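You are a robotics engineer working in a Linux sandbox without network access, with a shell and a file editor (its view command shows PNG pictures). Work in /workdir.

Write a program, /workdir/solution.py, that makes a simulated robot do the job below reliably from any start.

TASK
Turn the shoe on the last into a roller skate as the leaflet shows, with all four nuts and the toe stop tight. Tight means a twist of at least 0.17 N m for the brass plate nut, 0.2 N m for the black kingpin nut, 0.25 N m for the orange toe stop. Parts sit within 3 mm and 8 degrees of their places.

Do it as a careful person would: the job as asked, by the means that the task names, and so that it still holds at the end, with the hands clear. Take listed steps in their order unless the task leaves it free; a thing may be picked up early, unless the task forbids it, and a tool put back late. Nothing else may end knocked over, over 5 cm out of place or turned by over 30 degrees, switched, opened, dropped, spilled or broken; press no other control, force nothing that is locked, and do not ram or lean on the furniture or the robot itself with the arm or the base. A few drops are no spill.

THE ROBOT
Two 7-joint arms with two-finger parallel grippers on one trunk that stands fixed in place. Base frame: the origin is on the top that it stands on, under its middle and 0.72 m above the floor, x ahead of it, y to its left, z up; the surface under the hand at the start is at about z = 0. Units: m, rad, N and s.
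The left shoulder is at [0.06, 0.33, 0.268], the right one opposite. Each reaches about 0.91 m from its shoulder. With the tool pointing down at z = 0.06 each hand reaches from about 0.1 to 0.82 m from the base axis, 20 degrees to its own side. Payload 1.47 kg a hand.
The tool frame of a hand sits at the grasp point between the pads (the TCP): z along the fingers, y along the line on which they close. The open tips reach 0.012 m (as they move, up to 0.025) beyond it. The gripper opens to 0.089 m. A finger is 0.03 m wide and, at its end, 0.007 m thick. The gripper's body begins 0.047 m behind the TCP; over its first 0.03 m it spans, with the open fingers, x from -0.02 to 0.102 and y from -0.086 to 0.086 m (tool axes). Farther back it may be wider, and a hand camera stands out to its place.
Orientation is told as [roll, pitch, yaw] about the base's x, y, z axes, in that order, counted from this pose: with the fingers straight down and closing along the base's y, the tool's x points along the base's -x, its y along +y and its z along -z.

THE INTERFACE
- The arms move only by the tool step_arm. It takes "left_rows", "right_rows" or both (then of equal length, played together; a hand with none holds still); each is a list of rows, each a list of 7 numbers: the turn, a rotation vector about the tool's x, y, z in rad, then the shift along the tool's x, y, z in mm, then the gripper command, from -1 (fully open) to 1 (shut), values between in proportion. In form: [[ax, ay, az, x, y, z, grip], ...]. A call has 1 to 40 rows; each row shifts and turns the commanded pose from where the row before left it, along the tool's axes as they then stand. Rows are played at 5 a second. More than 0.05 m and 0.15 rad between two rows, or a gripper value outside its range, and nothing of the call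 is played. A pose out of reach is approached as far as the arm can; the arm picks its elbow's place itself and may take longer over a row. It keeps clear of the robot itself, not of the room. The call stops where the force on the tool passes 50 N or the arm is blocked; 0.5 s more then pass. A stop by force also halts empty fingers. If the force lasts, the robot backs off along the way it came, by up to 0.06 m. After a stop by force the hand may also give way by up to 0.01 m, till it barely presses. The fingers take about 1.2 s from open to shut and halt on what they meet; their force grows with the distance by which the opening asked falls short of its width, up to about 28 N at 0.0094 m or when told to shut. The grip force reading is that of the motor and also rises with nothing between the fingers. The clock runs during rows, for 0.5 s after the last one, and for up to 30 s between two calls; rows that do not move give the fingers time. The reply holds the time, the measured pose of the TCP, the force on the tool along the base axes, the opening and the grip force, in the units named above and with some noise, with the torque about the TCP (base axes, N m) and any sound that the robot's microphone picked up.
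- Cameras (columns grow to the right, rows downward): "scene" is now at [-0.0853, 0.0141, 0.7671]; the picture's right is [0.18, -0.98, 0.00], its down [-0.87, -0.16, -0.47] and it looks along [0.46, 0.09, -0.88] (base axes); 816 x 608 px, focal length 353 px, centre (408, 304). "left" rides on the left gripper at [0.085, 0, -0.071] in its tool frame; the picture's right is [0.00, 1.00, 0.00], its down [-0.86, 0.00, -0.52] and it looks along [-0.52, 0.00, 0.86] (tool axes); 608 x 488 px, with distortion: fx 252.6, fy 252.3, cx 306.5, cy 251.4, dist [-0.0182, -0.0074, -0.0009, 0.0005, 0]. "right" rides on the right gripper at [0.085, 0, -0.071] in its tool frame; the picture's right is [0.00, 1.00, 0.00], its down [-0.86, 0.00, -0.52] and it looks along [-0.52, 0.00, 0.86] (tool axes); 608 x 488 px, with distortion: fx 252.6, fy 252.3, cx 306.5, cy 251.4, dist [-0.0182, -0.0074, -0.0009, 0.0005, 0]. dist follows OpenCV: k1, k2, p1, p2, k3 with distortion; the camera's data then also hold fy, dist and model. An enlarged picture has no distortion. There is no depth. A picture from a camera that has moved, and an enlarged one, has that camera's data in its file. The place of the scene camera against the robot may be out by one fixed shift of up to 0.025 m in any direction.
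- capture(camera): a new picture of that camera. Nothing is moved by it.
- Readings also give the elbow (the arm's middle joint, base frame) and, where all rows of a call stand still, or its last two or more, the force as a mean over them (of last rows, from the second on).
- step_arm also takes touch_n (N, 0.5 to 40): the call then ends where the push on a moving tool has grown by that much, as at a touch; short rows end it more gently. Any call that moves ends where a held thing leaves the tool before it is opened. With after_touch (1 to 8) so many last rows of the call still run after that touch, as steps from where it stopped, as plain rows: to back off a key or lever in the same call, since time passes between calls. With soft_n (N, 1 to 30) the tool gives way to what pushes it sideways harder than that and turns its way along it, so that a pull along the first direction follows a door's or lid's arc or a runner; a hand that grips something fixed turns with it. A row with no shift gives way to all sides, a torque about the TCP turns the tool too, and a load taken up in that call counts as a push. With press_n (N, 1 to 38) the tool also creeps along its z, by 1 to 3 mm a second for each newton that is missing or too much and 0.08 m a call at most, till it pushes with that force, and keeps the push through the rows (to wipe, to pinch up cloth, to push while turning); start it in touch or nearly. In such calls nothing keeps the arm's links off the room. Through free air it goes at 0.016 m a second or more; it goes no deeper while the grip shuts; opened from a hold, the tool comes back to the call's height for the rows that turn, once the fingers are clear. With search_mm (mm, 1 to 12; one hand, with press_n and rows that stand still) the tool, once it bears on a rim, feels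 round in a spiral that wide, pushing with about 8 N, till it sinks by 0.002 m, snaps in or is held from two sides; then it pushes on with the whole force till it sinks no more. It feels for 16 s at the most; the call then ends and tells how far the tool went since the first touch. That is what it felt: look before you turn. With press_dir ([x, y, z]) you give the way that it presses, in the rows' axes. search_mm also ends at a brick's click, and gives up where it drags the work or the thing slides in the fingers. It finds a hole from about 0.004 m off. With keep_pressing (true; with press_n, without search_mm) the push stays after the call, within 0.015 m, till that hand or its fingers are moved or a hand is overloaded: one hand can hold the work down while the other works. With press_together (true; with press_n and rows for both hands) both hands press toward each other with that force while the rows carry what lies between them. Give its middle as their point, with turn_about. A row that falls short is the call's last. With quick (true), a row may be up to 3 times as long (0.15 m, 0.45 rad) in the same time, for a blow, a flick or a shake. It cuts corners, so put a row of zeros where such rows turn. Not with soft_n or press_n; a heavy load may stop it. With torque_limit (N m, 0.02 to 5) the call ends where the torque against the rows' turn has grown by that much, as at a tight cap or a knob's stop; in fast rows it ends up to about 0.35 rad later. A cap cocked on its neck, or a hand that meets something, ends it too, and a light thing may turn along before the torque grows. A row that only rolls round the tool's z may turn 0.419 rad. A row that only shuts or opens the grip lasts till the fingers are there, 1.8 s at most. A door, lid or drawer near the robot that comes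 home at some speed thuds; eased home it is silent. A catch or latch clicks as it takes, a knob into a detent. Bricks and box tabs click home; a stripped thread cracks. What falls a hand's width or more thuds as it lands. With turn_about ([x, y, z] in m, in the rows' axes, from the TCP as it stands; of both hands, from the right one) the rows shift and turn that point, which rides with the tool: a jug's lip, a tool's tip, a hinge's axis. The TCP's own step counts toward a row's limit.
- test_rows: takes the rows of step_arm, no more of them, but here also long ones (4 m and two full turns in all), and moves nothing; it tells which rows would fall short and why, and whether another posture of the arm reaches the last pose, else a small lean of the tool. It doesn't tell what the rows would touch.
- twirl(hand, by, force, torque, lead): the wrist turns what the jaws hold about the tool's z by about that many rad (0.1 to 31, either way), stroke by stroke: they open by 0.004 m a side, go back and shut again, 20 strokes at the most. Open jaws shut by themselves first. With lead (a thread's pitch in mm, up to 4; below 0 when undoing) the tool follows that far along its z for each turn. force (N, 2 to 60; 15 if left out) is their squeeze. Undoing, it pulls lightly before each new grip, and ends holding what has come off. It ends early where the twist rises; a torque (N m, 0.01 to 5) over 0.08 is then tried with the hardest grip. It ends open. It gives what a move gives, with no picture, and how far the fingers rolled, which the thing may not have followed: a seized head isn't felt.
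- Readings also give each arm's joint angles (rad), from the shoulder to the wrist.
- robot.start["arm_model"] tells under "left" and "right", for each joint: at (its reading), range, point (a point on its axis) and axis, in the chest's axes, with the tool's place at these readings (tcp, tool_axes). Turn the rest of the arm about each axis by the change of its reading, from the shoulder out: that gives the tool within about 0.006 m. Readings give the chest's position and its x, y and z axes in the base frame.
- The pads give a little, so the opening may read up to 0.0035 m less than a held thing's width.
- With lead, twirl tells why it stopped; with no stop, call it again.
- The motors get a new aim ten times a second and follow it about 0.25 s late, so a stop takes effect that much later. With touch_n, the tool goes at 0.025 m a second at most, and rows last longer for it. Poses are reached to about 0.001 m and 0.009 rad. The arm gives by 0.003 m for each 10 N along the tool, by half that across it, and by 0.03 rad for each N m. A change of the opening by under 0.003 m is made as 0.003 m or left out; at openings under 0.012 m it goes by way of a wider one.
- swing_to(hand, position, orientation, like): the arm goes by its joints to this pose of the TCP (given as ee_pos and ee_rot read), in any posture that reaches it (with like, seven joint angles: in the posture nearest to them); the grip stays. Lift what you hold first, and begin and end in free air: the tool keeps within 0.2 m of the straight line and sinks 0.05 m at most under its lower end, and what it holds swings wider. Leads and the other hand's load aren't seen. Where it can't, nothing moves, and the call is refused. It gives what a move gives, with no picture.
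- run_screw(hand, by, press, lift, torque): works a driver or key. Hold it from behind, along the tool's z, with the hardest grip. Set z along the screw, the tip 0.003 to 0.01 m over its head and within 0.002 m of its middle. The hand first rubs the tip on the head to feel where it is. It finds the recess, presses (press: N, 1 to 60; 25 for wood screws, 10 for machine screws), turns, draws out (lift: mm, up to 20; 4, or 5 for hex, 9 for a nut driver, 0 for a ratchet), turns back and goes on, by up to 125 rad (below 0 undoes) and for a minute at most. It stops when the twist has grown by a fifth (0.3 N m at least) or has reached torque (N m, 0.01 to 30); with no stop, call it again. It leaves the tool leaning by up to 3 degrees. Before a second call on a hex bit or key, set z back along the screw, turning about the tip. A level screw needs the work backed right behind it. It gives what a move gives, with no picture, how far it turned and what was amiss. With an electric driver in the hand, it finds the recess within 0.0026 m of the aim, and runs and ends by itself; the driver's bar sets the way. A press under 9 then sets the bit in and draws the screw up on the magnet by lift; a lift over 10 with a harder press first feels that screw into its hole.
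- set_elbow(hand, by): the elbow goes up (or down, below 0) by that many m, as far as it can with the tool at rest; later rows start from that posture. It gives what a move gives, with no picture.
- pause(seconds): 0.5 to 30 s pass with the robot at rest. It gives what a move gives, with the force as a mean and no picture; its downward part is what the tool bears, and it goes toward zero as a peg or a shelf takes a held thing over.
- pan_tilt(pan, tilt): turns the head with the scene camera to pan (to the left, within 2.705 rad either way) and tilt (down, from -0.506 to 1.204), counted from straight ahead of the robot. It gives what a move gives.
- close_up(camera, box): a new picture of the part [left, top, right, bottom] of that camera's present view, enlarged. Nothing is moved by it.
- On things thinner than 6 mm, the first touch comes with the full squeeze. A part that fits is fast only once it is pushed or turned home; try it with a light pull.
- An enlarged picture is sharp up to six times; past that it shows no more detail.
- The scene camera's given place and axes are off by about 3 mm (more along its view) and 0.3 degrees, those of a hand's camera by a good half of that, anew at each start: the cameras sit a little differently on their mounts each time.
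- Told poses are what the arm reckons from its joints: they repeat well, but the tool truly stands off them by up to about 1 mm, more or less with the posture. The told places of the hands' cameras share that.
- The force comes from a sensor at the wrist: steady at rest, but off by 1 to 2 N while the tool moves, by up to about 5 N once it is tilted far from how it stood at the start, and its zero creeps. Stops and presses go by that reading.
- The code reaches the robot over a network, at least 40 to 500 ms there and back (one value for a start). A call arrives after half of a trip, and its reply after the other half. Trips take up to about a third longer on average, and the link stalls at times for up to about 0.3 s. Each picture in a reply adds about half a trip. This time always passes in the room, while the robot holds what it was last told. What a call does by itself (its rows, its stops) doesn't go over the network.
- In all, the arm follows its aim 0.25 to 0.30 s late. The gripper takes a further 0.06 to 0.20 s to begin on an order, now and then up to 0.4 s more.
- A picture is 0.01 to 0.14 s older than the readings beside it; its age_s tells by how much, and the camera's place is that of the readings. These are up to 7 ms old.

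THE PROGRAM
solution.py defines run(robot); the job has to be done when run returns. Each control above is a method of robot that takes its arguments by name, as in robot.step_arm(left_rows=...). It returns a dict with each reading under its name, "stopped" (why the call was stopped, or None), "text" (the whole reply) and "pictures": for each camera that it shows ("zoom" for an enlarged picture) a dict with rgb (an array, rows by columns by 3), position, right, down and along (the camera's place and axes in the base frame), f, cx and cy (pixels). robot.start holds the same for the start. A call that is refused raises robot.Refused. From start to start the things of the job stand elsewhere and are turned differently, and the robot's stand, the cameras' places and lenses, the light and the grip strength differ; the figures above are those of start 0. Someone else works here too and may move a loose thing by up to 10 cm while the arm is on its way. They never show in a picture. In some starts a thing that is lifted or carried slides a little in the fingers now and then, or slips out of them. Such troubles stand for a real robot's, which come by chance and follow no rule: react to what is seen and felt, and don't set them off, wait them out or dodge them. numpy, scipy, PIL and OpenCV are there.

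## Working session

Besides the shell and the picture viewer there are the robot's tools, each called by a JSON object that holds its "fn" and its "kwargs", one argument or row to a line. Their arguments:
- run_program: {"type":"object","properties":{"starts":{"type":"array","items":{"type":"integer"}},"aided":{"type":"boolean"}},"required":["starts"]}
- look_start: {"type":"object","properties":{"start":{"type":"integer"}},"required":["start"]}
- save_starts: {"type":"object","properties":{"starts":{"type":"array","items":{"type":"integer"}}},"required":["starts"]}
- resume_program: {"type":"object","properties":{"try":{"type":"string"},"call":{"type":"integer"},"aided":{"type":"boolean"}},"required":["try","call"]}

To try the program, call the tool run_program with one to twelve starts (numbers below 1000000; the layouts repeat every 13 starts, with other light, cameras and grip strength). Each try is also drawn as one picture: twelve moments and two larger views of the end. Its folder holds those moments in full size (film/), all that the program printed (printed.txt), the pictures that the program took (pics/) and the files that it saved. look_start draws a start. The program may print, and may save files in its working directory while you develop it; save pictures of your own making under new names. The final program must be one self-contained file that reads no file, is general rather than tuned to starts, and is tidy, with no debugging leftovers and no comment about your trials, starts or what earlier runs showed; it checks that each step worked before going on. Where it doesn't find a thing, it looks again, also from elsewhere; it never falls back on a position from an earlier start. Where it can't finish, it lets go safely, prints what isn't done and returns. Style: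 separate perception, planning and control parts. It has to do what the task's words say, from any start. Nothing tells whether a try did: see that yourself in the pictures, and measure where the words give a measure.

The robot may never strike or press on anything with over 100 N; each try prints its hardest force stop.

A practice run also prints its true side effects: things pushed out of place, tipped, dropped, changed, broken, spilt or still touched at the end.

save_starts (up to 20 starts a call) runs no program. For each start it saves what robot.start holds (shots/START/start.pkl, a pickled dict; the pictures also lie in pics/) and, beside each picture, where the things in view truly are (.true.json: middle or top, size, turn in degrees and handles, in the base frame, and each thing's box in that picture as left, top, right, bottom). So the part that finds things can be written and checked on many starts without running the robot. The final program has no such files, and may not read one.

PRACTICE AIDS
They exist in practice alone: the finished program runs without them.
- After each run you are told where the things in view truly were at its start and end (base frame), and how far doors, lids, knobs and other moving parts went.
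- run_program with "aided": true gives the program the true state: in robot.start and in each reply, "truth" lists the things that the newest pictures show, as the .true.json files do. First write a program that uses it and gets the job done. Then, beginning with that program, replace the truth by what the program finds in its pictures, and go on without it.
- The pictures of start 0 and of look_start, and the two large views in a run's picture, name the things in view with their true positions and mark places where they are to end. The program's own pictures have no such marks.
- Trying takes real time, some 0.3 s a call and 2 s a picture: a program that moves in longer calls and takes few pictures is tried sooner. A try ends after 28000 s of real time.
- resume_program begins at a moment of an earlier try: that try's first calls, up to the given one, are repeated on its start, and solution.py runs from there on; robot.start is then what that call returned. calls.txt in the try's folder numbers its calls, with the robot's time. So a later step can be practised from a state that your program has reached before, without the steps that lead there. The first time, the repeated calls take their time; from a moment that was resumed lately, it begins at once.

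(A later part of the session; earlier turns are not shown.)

View /workdir/dev/m1.png

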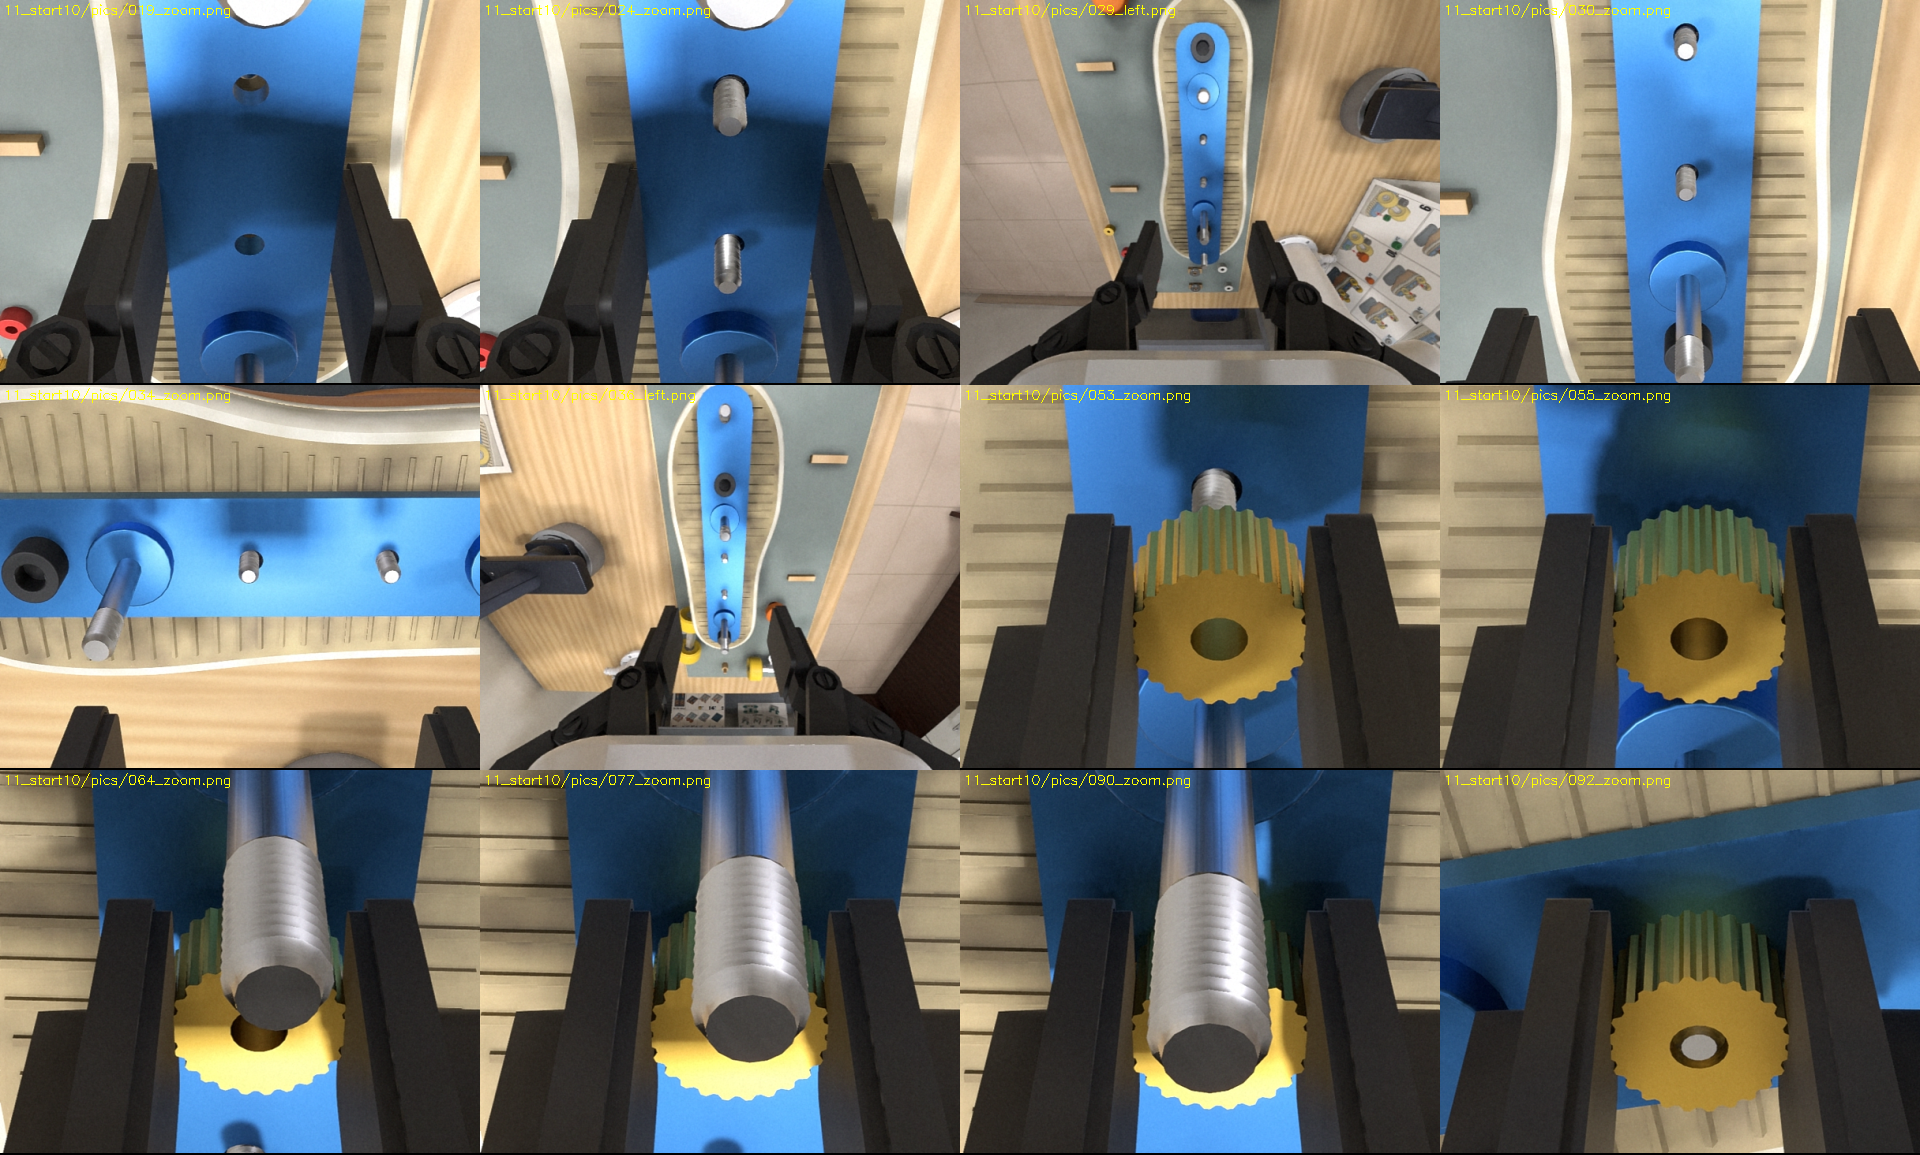

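```bash
cd /workdir; ls; ls dev runs shots
```

```text
dev
pics
runs
shots
solution.py
start0
dev:
base.py
e1.py
e2.py
e3.py
e4.py
e5.py
e6.py
e7.py
kin.py
leaf.py
leaflet.png
leaflet_s.png
lib.py
m1.png
m2.png
montage.py
tri.py

runs:
002_start0
003_start0
004_start0
006_start2
007_start2
008_start10
009_start10
010_start0
010_start1
010_start5
010_start8
011_start10
011_start3
011_start4

shots:
0
1
10
1000
1001
1002
11
12
13
14
2
21
26
3
4
5
6
7
8
9
```

```bash
cd /workdir; cat dev/base.py; cat dev/kin.py; cat dev/e7.py
```

```text
import time
import numpy as np, cv2
from scipy.spatial.transform import Rotation as Rot
R0=np.diag([-1.,1,-1])
def rpy2R(rpy): return Rot.from_euler('xyz',rpy).as_matrix()@R0
def R2rpy(R): return Rot.from_matrix(R@R0).as_euler('xyz')
def down(yaw,pitch=0,roll=0):
    return Rot.from_euler('z',yaw).as_matrix()@Rot.from_euler('xy',[roll,pitch]).as_matrix()@R0
def g_of(w): return float(np.clip(1-2*w/0.089,-1,1))
class Arm:
    def __init__(s,robot,side):
        s.robot=robot; s.side=side; s.g=-1; s.r=robot.start
    @property
    def p(s): return np.array(s.r[s.side+'_ee_pos'])
    @property
    def R(s): return rpy2R(s.r[s.side+'_ee_rot'])
    def get(s,k): return s.r[s.side+'_'+k]
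    def show(s,tag=''):
        print(tag,'t',s.r['t'],'p',s.get('ee_pos'),'r',s.get('ee_rot'),'F',s.get('ft_force'),'T',s.get('wrist_torque'),'w',s.get('grip_width'),s.get('grasp_force'),'j',s.get('joint angles'),s.r['stopped'])
    def rows(s,p,R,step=0.03,ang=0.13,g=None):
        p0,Rc=s.p,s.R
        if g is not None: s.g=g
        rv=Rot.from_matrix(Rc.T@R).as_rotvec(); d=np.array(p)-p0
        n=max(1,int(np.ceil(max(np.linalg.norm(d)/step,np.linalg.norm(rv)/ang))))
        out=[]
        for i in range(n):
            out.append([*map(float,rv/n),*map(float,Rc.T@d/n*1000),s.g])
            Rc=Rc@Rot.from_rotvec(rv/n).as_matrix()
        return out
    def play(s,rows,**k):
        for i in range(0,len(rows),40):
            s.r=s.robot.step_arm(**{s.side+'_rows':rows[i:i+40]},**k)
        return s.r
    def go(s,p,R=None,step=0.03,g=None,**k):
        return s.play(s.rows(p,s.R if R is None else R,step,g=g),**k)
    def grip(s,w):
        s.g=g_of(w); return s.play([[0,0,0,0,0,0,s.g]])
    def zoom(s,X,half):
        Rm=s.R; pos=s.p+Rm@np.array([0.085,0,-0.071])
        d=Rm.T@(np.array(X)-pos)
        z=d@[-0.519,0,0.855]; u=306.5+252.6*d[1]/z; v=251.4+252.3*(d@[-0.855,0,-0.519])/z
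        h=max(252.6*half/z,50)
        u=np.clip(u,h,608-h); v=np.clip(v,h*.8,488-h*.8)
        return s.robot.close_up(camera=s.side,box=[int(u-h),int(v-h*.8),int(u+h),int(v+h*.8)])
    def look(s,X,dist,yaw,elev):
        """camera at dist from X, looking along yaw with elevation elev below horizontal"""
        R=down(yaw,pitch=-(np.radians(58.7)-elev))
        al=R@np.array([-0.519,0,0.855])
        cam=np.array(X)-al*dist
        return cam-R@np.array([0.085,0,-0.071]),R
class Kin:
    def __init__(s,model,chest):
        s.at=np.array(model['at']); s.lo,s.hi=np.array(model['range']).T
        s.P=np.array(model['point'])+chest; s.A=np.array(model['axis']); s.A/=np.linalg.norm(s.A,axis=1)[:,None]
        s.tcp=np.array(model['tcp'])+chest; s.T=Rot.from_matrix(np.array(model['tool_axes']).T).as_matrix()
        s.K=np.array([[[0,-a[2],a[1]],[a[2],0,-a[0]],[-a[1],a[0],0]] for a in s.A]); s.K2=s.K@s.K
    def fk(s,q):
        R=np.eye(3); t=np.zeros(3); P=np.empty((7,3)); A=np.empty((7,3))
        for i,d in enumerate(q-s.at):
            P[i]=R@s.P[i]+t; A[i]=R@s.A[i]
            R=R@(np.eye(3)+np.sin(d)*s.K[i]+(1-np.cos(d))*s.K2[i])
            t=P[i]-R@s.P[i]
        return R@s.tcp+t,R@s.T,P,A
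    def ik(s,p,R,q,rest=None,n=80):
        q=np.array(q,float)
        for it in range(n):
            pp,RR,P,A=s.fk(q)
            e=np.r_[p-pp,0.3*Rot.from_matrix(R@RR.T).as_rotvec()]
            J=np.r_[np.cross(A,pp-P).T,0.3*A.T]
            Ji=J.T@np.linalg.inv(J@J.T+1e-4*np.eye(6))
            dq=Ji@e
            if rest is not None and it<n-15:
                g=np.zeros(7); g[2]=-q[2]; g[4]=-q[4]
                dq+=0.3*(np.eye(7)-Ji@J)@g
            elif np.linalg.norm(e)<1e-5: break
            q=np.clip(q+dq/max(1,np.abs(dq).max()/0.3),s.lo,s.hi)
        return q,np.linalg.norm(e)
    def std(s,p,R):
        sg=np.sign(s.A[0,2]); az=np.arctan2(*(p-s.P[0])[1::-1]); yaw=np.arctan2(-R[1,0],-R[0,0])
        j7=sg*((az-yaw)%(2*np.pi)-np.pi)
        return s.ik(p,R,[sg*az,-0.4,0,2.4,0,1.1,j7],rest=True)
def swing(a,p,R):
    if not hasattr(a,'k'): a.k=Kin(a.robot.start['arm_model'][a.side],np.array([0,0,0.268]))
    q,e=a.k.std(np.array(p),R)
    try:
        t0=a.r['t']
        a.r=a.robot.swing_to(hand=a.side,position=[float(x) for x in p],orientation=[float(x) for x in R2rpy(R)],like=[float(x) for x in q])
        print('swing',np.round(p,3),q.round(2),round(e,4),'dt',round(a.r['t']-t0,1)); a.show()
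        return True
    except a.robot.Refused as x:
        print('refused',np.round(p,3),q.round(2),e,x); return False
rad=np.radians
LOG=open('log.txt','w')
import builtins
def print(*a,**k): builtins.print(*a,file=LOG,flush=True)
def reach(w): return 0.0247-0.055+np.sqrt(0.055**2-(w/2-0.009)**2)
def extra(a): print('   >>',time.strftime('%X'),[l[:150] for l in a.r['text'].split('\n') if not l.startswith(('left_','right_','t:','chest','head','left joints','right joints'))])
def settle(a,p,R):
    for i in range(3):
        a.go(p,R,step=0.01)
        if np.linalg.norm(a.p[:2]-p[:2])<0.0004: break
def pick(a,xy,tipz,w,R,op=0.014,up=0.27):
    a.grip(w+op); swing(a,[*xy,0.25],R); z=tipz+reach(w)
    a.go([*xy,z+0.03],R); a.zoom([*xy,0.02],0.04); settle(a,np.array([*xy,z]),R); a.grip(0); a.show('held'); a.go([*xy,up],R); a.show('up')
def put(a,xy,ztip,zseat,R,f=4,up=0.27,zoom=0.03):
    swing(a,[*xy,up],R); a.go([*xy,ztip+0.012],R); settle(a,np.array([*xy,ztip+0.005]),R)
    a.zoom(a.p+[0,0,-0.03],zoom)
    a.go([*xy,zseat-0.004],R,step=0.003,touch_n=f); a.show('down'); print('   want tip',ztip,'seat',zseat); extra(a)
    if a.p[2]>ztip-0.003:
        a.play([[0,0,0,0,0,0,1]]*5,press_n=6,search_mm=4); a.show('search'); extra(a)
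        a.go([*a.p[:2],zseat-0.004],R,step=0.003,touch_n=f); a.show('down2')
    a.zoom(a.p+[0,0,-0.03],zoom)
def screw(a,w,tight):
    sg=1 if a.side=='right' else -1
    xy=a.p[:2]
    def j7(): return a.get('joint angles')[6]*sg
    def turn(by,g,lead,n=None,**k):
        n=n or int(np.ceil(abs(by)/0.41))
        return [[0,0,by/n,0,0,lead*by/n/6.283,g]]*n
    for s in range(16):
        a.play(turn(2.6-j7(),1,1.0),torque_limit=0.1); a.show('fwd'); extra(a)
        if a.r['stopped']: break
        g=g_of(w+0.005)
        a.play([[0,0,0,0,0,0,g]]+turn(-2.6-j7(),g,0)); a.show('back')
        d=a.R.T@np.r_[xy-a.p[:2],0]*1000
        a.play([[0,0,0,*d,g],[0,0,0,0,0,0,1]]); a.show('shut')
        if s%3==1: a.zoom(a.p+[0,0,-0.03],0.03)
    a.zoom(a.p+[0,0,-0.03],0.03)
    if j7()>1:
        g=g_of(w+0.005); a.play([[0,0,0,0,0,0,g]]+turn(-2,g,0)+[[0,0,0,0,0,0,1]]); a.show('regrip')
    for i in range(14):
        a.play([[0,0,0.03 if i<8 else 0.1,0,0,0,1]]+[[0,0,0,0,0,0,1]]*2); a.show('more'); extra(a)
    a.grip(w+0.005); a.show('open'); a.go(a.p+[0,0,0.07]); a.zoom([*xy,0.18],0.05)
def run(robot):
    L=Arm(robot,'left'); Rr=Arm(robot,'right')
    lay={0.332:10,0.3658:3,0.3987:4}[robot.start['left_ee_pos'][0]]
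    swing(Rr,[0.35,-0.3,0.3],down(rad(-180)))
    D=down(rad(90))
    pick(L,[0.412,0.045],0.0218,0.04,D)
    put(L,[0.267,0.048],0.1935,0.1754,D,f=6,zoom=0.06)
    L.grip(0.054); L.go([0.267,0.045,0.3],D)
    P=np.array([0.267,0.034]); u=np.array([0,1.])
    for yaw in (90,180,270):
        swing(L,[0.267,0.05,0.27],down(rad(yaw))); robot.capture(camera='left'); L.zoom([0.267,0.055,0.17],0.07)
    if lay==10:
        pick(L,[0.463,0.238],0.0175,0.021,D)
        put(L,P+0.021*u,0.169+0.0065+0.0247,0.185,D)
        screw(L,0.021,0.17)
    if lay==3:
        K=P-0.058*u
        pick(L,[0.464,0.175],0.016,0.024,D)
        put(L,K,0.208+0.005+0.0247,0.161+0.005+0.0247,D); L.grip(0.03); L.go([*K,0.28],D); L.zoom([*K,0.18],0.05)
        swing(L,[0.35,0.35,0.3],down(rad(180)))
        ax=np.array([np.cos(rad(101)),np.sin(rad(101))])
        G=down(rad(101-360))
        pick(Rr,np.array([0.3185,-0.263])-0.014*ax,0.036,0.014,G,op=0.02,up=0.1)
        robot.capture(camera='right'); Rr.zoom(Rr.p+[0,0,-0.03],0.06)
        Rr.go(Rr.p+[0,0,0.2])
        # ring lies at 191 deg while tool yaw is 101: turn so that ring lies at +90 -> tool yaw 0-360
        G=down(rad(0))
        A=K-0.0245*u
        put(Rr,A-[0.014,0],0.208+0.010+0.0247,0.173+0.010+0.0247,G,f=5,up=0.3,zoom=0.06)
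        Rr.grip(0.022); Rr.go(Rr.p+[0,0,0.08]); Rr.zoom([*K,0.18],0.07)
        swing(Rr,[0.35,-0.3,0.3],down(rad(-180)))
        E=down(rad(270))
        pick(L,[0.434,0.226],0.016,0.022,E)
        put(L,K,0.208+0.005+0.0247,0.178+0.005+0.0247,E); L.grip(0.028); L.go([*K,0.28],E); L.zoom([*K,0.19],0.05)
        pick(L,[0.287,0.369],0.0195,0.026,down(rad(180)))
        put(L,K,0.208+0.0005+0.0247,0.190+0.0005+0.0247,E); L.grip(0.032); L.go([*K,0.28],E); L.zoom([*K,0.19],0.05)
        pick(L,[0.402,0.372],0.017,0.025,E)
        put(L,K,0.208+0.006+0.0247,0.195+0.006+0.0247,E)
        screw(L,0.025,0.2)
    if lay==4:
        swing(L,[0.35,0.4,0.3],down(rad(180)))
        K=P+0.129*u; E=down(rad(-90))
        pick(Rr,[0.303,-0.241],0.015,0.022,E)
        put(Rr,K,0.178+0.004+0.0247,0.157+0.004+0.0247,E); Rr.grip(0.03); Rr.go([*K,0.28],E); Rr.zoom([*K,0.17],0.05)
        pick(Rr,[0.442,-0.287],0.030,0.042,E,up=0.3)
        put(Rr,K,0.178+0.019+0.0235,0.167+0.019+0.0235,E,up=0.3,zoom=0.04)
        screw(Rr,0.042,0.25)
```

View /workdir/start0/pics/000_scene.png

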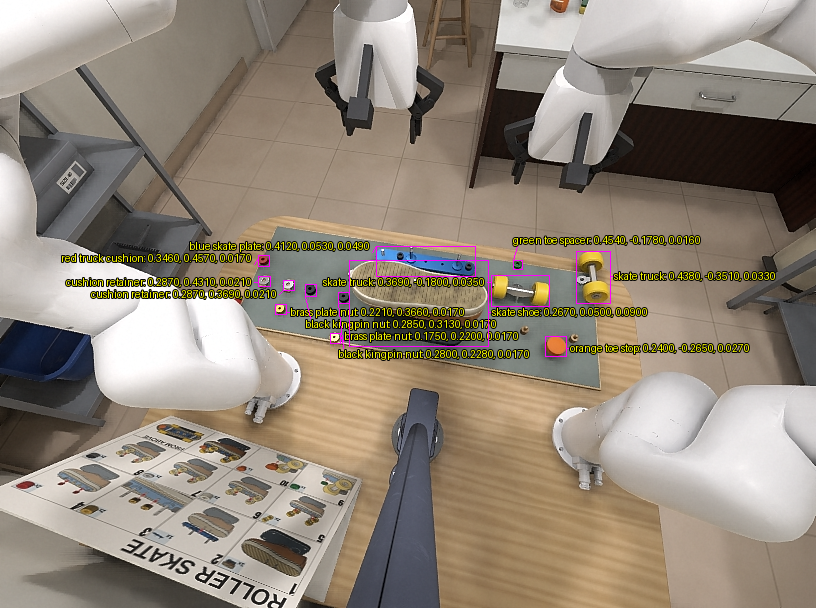

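View /workdir/dev/leaflet_s.png

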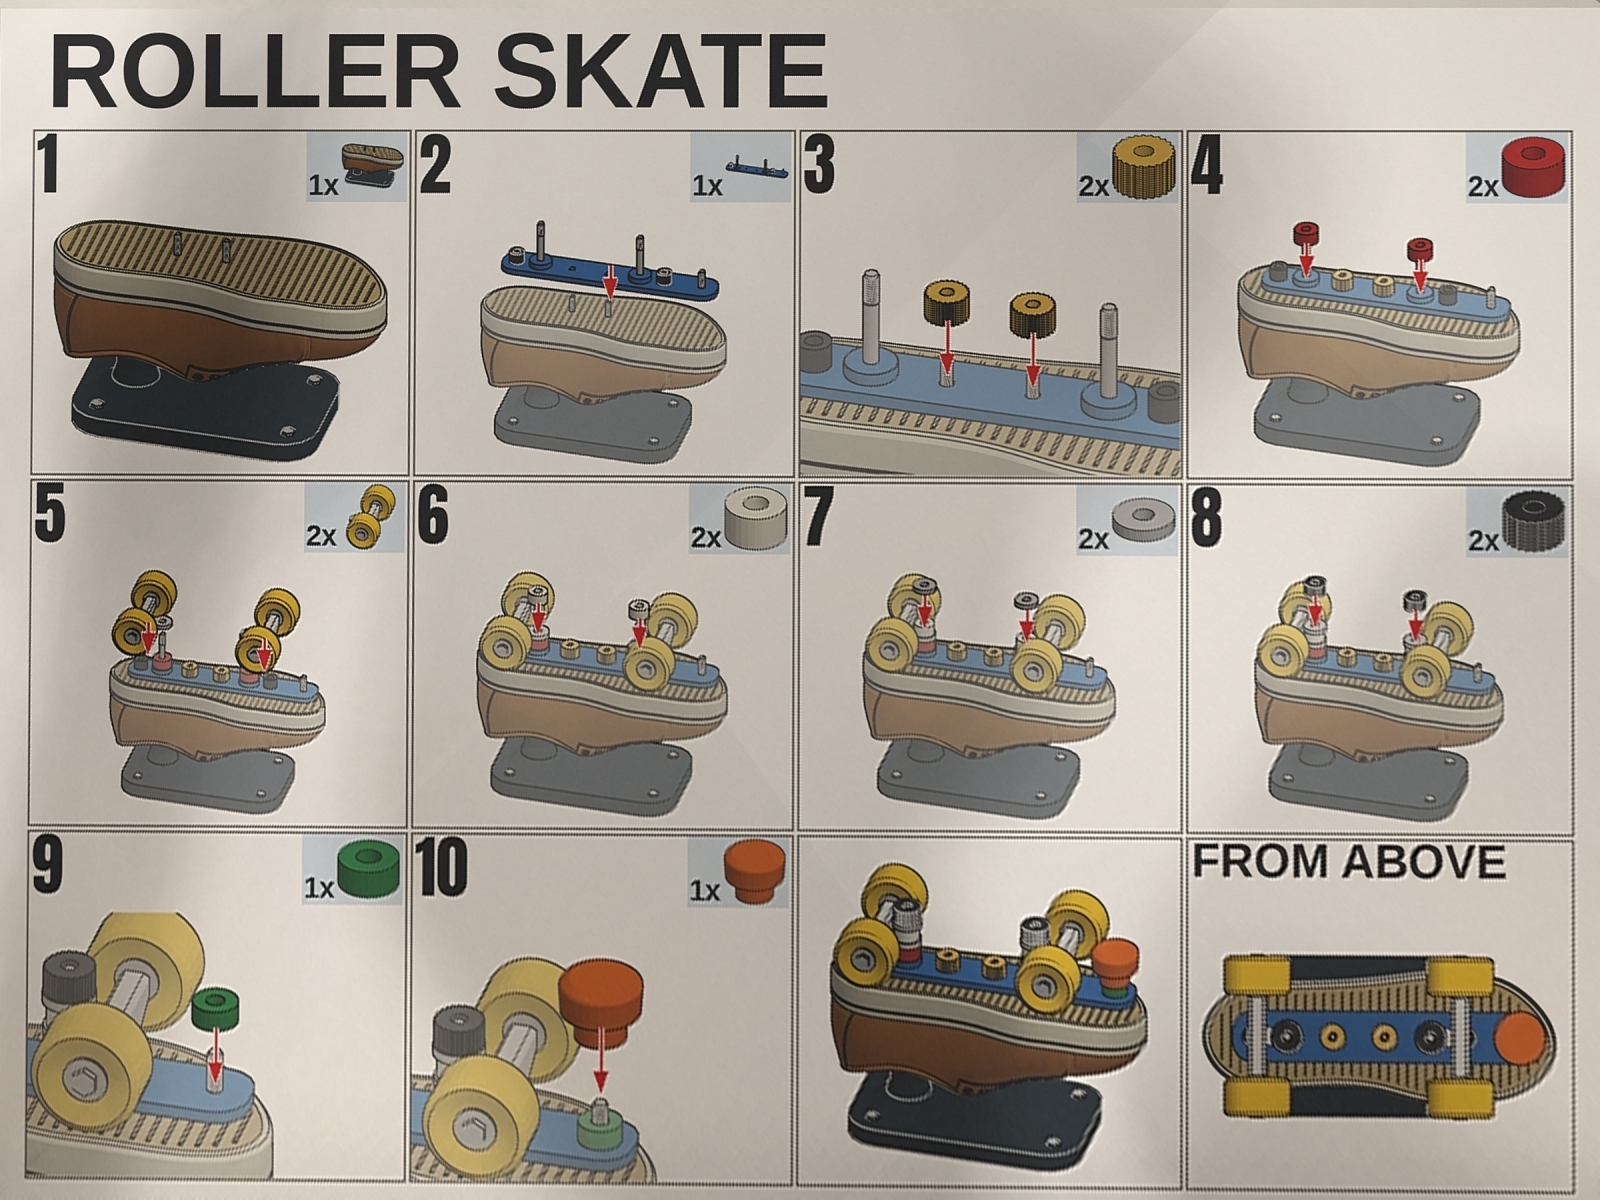

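```bash
cd /workdir; ls runs/010_start0 runs/010_start0/pics runs/011_start3 runs/011_start3/pics shots/0 shots/0/pics; cat shots/0/pics/*scene*.true.json | head -c 3000; cat dev/lib.py
```

```text
runs/010_start0:
calls.txt
film
film.png
pics
printed.txt
solution.py

runs/010_start0/pics:
000_left.json
000_left.png
000_right.json
000_right.png
000_scene.json
000_scene.png
003_left.json
003_left.png
004_zoom.json
004_zoom.png
005_zoom.json
005_zoom.png
006_right.json
006_right.png
007_zoom.json
007_zoom.png
008_zoom.json
008_zoom.png
011_left.json
011_left.png
012_zoom.json
012_zoom.png

runs/011_start3:
calls.txt
film
film.png
log.txt
pics
printed.txt
solution.py

runs/011_start3/pics:
000_left.json
000_left.png
000_right.json
000_right.png
000_scene.json
000_scene.png
007_zoom.json
007_zoom.png
018_zoom.json
018_zoom.png
020_zoom.json
020_zoom.png
026_left.json
026_left.png
027_zoom.json
027_zoom.png
029_left.json
029_left.png
030_zoom.json
030_zoom.png
033_left.json
033_left.png
034_zoom.json
034_zoom.png
040_zoom.json
040_zoom.png
051_zoom.json
051_zoom.png
054_zoom.json
054_zoom.png
057_zoom.json
057_zoom.png
064_zoom.json
064_zoom.png
071_right.json
071_right.png
072_zoom.json
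072_zoom.png
079_zoom.json
079_zoom.png
082_zoom.json
082_zoom.png
085_zoom.json
085_zoom.png
092_zoom.json
092_zoom.png
105_zoom.json
105_zoom.png
107_zoom.json
107_zoom.png
111_zoom.json
111_zoom.png
116_zoom.json
116_zoom.png
127_zoom.json
127_zoom.png
129_zoom.json
129_zoom.png
132_zoom.json
132_zoom.png
137_zoom.json
137_zoom.png
150_zoom.json
150_zoom.png
152_zoom.json
152_zoom.png
161_zoom.json
161_zoom.png
173_zoom.json
173_zoom.png
182_zoom.json
182_zoom.png
201_zoom.json
201_zoom.png

shots/0:
pics
start.pkl

shots/0/pics:
000_left.json
000_left.png
000_left.true.json
000_right.json
000_right.png
000_right.true.json
000_scene.json
000_scene.png
000_scene.true.json
{"time_s": 0.0, "things": [{"name": "blue skate plate", "centre": [0.412, 0.053, 0.049], "size": [0.25, 0.04, 0.057], "yaw": 90.0, "tilt": 0, "foot_top_z": [0.021, 0.078], "box": [376, 246, 475, 276]}, {"name": "red truck cushion", "centre": [0.22, 0.477, 0.012], "size": [0.024, 0.023, 0.012], "yaw": -29.0, "tilt": 41, "foot_top_z": [-0.003, 0.027]}, {"name": "skate truck", "centre": [0.369, -0.18, 0.035], "size": [0.064, 0.124, 0.054], "yaw": 179.0, "tilt": 23, "foot_top_z": [-0.002, 0.073], "box": [491, 275, 549, 306]}, {"name": "white truck cushion", "centre": [0.347, 0.223, 0.017], "size": [0.022, 0.021, 0.012], "yaw": -102.0, "tilt": 0, "foot_top_z": [0.011, 0.023]}, {"name": "cushion retainer", "centre": [0.287, 0.369, 0.021], "size": [0.026, 0.025, 0.005], "yaw": 90.0, "tilt": 0, "foot_top_z": [0.019, 0.024], "box": [283, 280, 294, 290]}, {"name": "red truck cushion", "centre": [0.346, 0.457, 0.017], "size": [0.024, 0.023, 0.012], "yaw": 14.0, "tilt": 0, "foot_top_z": [0.011, 0.023], "box": [258, 255, 269, 266]}, {"name": "skate truck", "centre": [0.438, -0.351, 0.033], "size": [0.064, 0.124, 0.054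], "yaw": -87.0, "tilt": 21, "foot_top_z": [-0.01, 0.076], "box": [576, 251, 610, 303]}, {"name": "white truck cushion", "centre": [0.36, 0.132, 0.017], "size": [0.022, 0.021, 0.012], "yaw": -119.0, "tilt": 0, "foot_top_z": [0.011, 0.023]}, {"name": "cushion retainer", "centre": [0.287, 0.431, 0.021], "size": [0.026, 0.025, 0.005], "yaw": 90.0, "tilt": 0, "foot_top_z": [0.019, 0.024], "box": [258, 276, 270, 286]}, {"name": "green toe spacer", "centre": [0.454, -0.178, 0.016], "size": [0.022, 0.021, 0.01], "yaw": 37.0, "tilt": 0, "foot_top_z": [0.011, 0.021], "box": [513, 260, 522, 269]}, {"name": "brass plate nut", "centre": [0.221, 0.366, 0.017], "size": [0.021, 0.02, 0.012], "yaw": -152.0, "tilt": 0, "foot_top_z": [0.011, 0.023], "box": [275, 304, 286, 314]}, {"name": "black kingpin nut", "centre": [0.285, 0.313, 0.017], "size": [0.025, 0.024, 0.013], "yaw": -151.0, "tilt": 0, "foot_top_z": [0.011, 0.024], "box": [305, 284, 316, 296]}, {"name": "brass plate nut", "centre": [0.175, 0.22, 0.017], "size": [0.021, 0.02, 0.012], "yaw": -104.0, "tilt": 0, "foot_top_z": [0.011, 0.023], "box": [330, 333, 340, 343]}, {"name": "black kingpin nut", "centre": [0.28, 0.228, 0.017], "size": [0.025, 0.024, 0.013], "yaw": -38.0, "tilt": 0, "foot_top_z": [0.011, 0.024], "box": [338, 292, 349, 303]}, {"name": "orange toe stop", "centre": [0.24, -0.265, 0.027], "size": [0.042, 0.042, 0.032], "yaw": 165.0, "tilt": 0, "foot_top_z": [0.011, 0.043], "box": [545, 336, 566, 356]}, {"name": "skate shoe", "centre": [0.267, 0.05, 0.09], "size": [0.285, 0.125, 0.158], "yaw": 90.0, "tilt": 0, "foot_top_z": [0.011, 0.169], "box": [349, 260, 488, 346]}]}import time
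import numpy as np, cv2
from scipy.spatial.transform import Rotation as Rot
R0=np.diag([-1.,1,-1])
def rpy2R(rpy): return Rot.from_euler('xyz',rpy).as_matrix()@R0
def R2rpy(R): return Rot.from_matrix(R@R0).as_euler('xyz')
def down(yaw,pitch=0,roll=0):
    return Rot.from_euler('z',yaw).as_matrix()@Rot.from_euler('xy',[roll,pitch]).as_matrix()@R0
def g_of(w): return float(np.clip(1-2*w/0.089,-1,1))
class Arm:
    def __init__(s,robot,side):
        s.robot=robot; s.side=side; s.g=-1; s.r=robot.start
    @property
    def p(s): return np.array(s.r[s.side+'_ee_pos'])
    @property
    def R(s): return rpy2R(s.r[s.side+'_ee_rot'])
    def get(s,k): return s.r[s.side+'_'+k]
    def show(s,tag=''):
        print(tag,'t',s.r['t'],'p',s.get('ee_pos'),'r',s.get('ee_rot'),'F',s.get('ft_force'),'T',s.get('wrist_torque'),'w',s.get('grip_width'),s.get('grasp_force'),'j',s.get('joint angles'),s.r['stopped'])
    def rows(s,p,R,step=0.03,ang=0.13,g=None):
        p0,Rc=s.p,s.R
        if g is not None: s.g=g
        rv=Rot.from_matrix(Rc.T@R).as_rotvec(); d=np.array(p)-p0
        n=max(1,int(np.ceil(max(np.linalg.norm(d)/step,np.linalg.norm(rv)/ang))))
        out=[]
        for i in range(n):
            out.append([*map(float,rv/n),*map(float,Rc.T@d/n*1000),s.g])
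            Rc=Rc@Rot.from_rotvec(rv/n).as_matrix()
        return out
    def play(s,rows,**k):
        for i in range(0,len(rows),40):
            s.r=s.robot.step_arm(**{s.side+'_rows':rows[i:i+40]},**k)
        return s.r
    def go(s,p,R=None,step=0.03,g=None,**k):
        return s.play(s.rows(p,s.R if R is None else R,step,g=g),**k)
    def grip(s,w):
        s.g=g_of(w); return s.play([[0,0,0,0,0,0,s.g]])
    def zoom(s,X,half):
        Rm=s.R; pos=s.p+Rm@np.array([0.085,0,-0.071])
        d=Rm.T@(np.array(X)-pos)
        z=d@[-0.519,0,0.855]; u=306.5+252.6*d[1]/z; v=251.4+252.3*(d@[-0.855,0,-0.519])/z
        h=max(252.6*half/z,50)
        u=np.clip(u,h,608-h); v=np.clip(v,h*.8,488-h*.8)
        return s.robot.close_up(camera=s.side,box=[int(u-h),int(v-h*.8),int(u+h),int(v+h*.8)])
    def look(s,X,dist,yaw,elev):
        """camera at dist from X, looking along yaw with elevation elev below horizontal"""
        R=down(yaw,pitch=-(np.radians(58.7)-elev))
        al=R@np.array([-0.519,0,0.855])
        cam=np.array(X)-al*dist
        return cam-R@np.array([0.085,0,-0.071]),R
class Kin:
    def __init__(s,model,chest):
        s.at=np.array(model['at']); s.lo,s.hi=np.array(model['range']).T
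        s.P=np.array(model['point'])+chest; s.A=np.array(model['axis']); s.A/=np.linalg.norm(s.A,axis=1)[:,None]
        s.tcp=np.array(model['tcp'])+chest; s.T=Rot.from_matrix(np.array(model['tool_axes']).T).as_matrix()
        s.K=np.array([[[0,-a[2],a[1]],[a[2],0,-a[0]],[-a[1],a[0],0]] for a in s.A]); s.K2=s.K@s.K
    def fk(s,q):
        R=np.eye(3); t=np.zeros(3); P=np.empty((7,3)); A=np.empty((7,3))
        for i,d in enumerate(q-s.at):
            P[i]=R@s.P[i]+t; A[i]=R@s.A[i]
            R=R@(np.eye(3)+np.sin(d)*s.K[i]+(1-np.cos(d))*s.K2[i])
            t=P[i]-R@s.P[i]
        return R@s.tcp+t,R@s.T,P,A
    def ik(s,p,R,q,rest=None,n=80):
        q=np.array(q,float)
        for it in range(n):
            pp,RR,P,A=s.fk(q)
            e=np.r_[p-pp,0.3*Rot.from_matrix(R@RR.T).as_rotvec()]
            J=np.r_[np.cross(A,pp-P).T,0.3*A.T]
            Ji=J.T@np.linalg.inv(J@J.T+1e-4*np.eye(6))
            dq=Ji@e
            if rest is not None and it<n-15:
                g=np.zeros(7); g[2]=-q[2]; g[4]=-q[4]
                dq+=0.3*(np.eye(7)-Ji@J)@g
            elif np.linalg.norm(e)<1e-5: break
            q=np.clip(q+dq/max(1,np.abs(dq).max()/0.3),s.lo,s.hi)
        return q,np.linalg.norm(e)
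    def std(s,p,R):
        sg=np.sign(s.A[0,2]); az=np.arctan2(*(p-s.P[0])[1::-1]); yaw=np.arctan2(-R[1,0],-R[0,0])
        j7=sg*((az-yaw)%(2*np.pi)-np.pi)
        return s.ik(p,R,[sg*az,-0.4,0,2.4,0,1.1,j7],rest=True)
def swing(a,p,R):
    if not hasattr(a,'k'): a.k=Kin(a.robot.start['arm_model'][a.side],np.array([0,0,0.268]))
    q,e=a.k.std(np.array(p),R)
    try:
        t0=a.r['t']
        a.r=a.robot.swing_to(hand=a.side,position=[float(x) for x in p],orientation=[float(x) for x in R2rpy(R)],like=[float(x) for x in q])
        print('swing',np.round(p,3),q.round(2),round(e,4),'dt',round(a.r['t']-t0,1)); a.show()
        return True
    except a.robot.Refused as x:
        print('refused',np.round(p,3),q.round(2),e,x); return False
```

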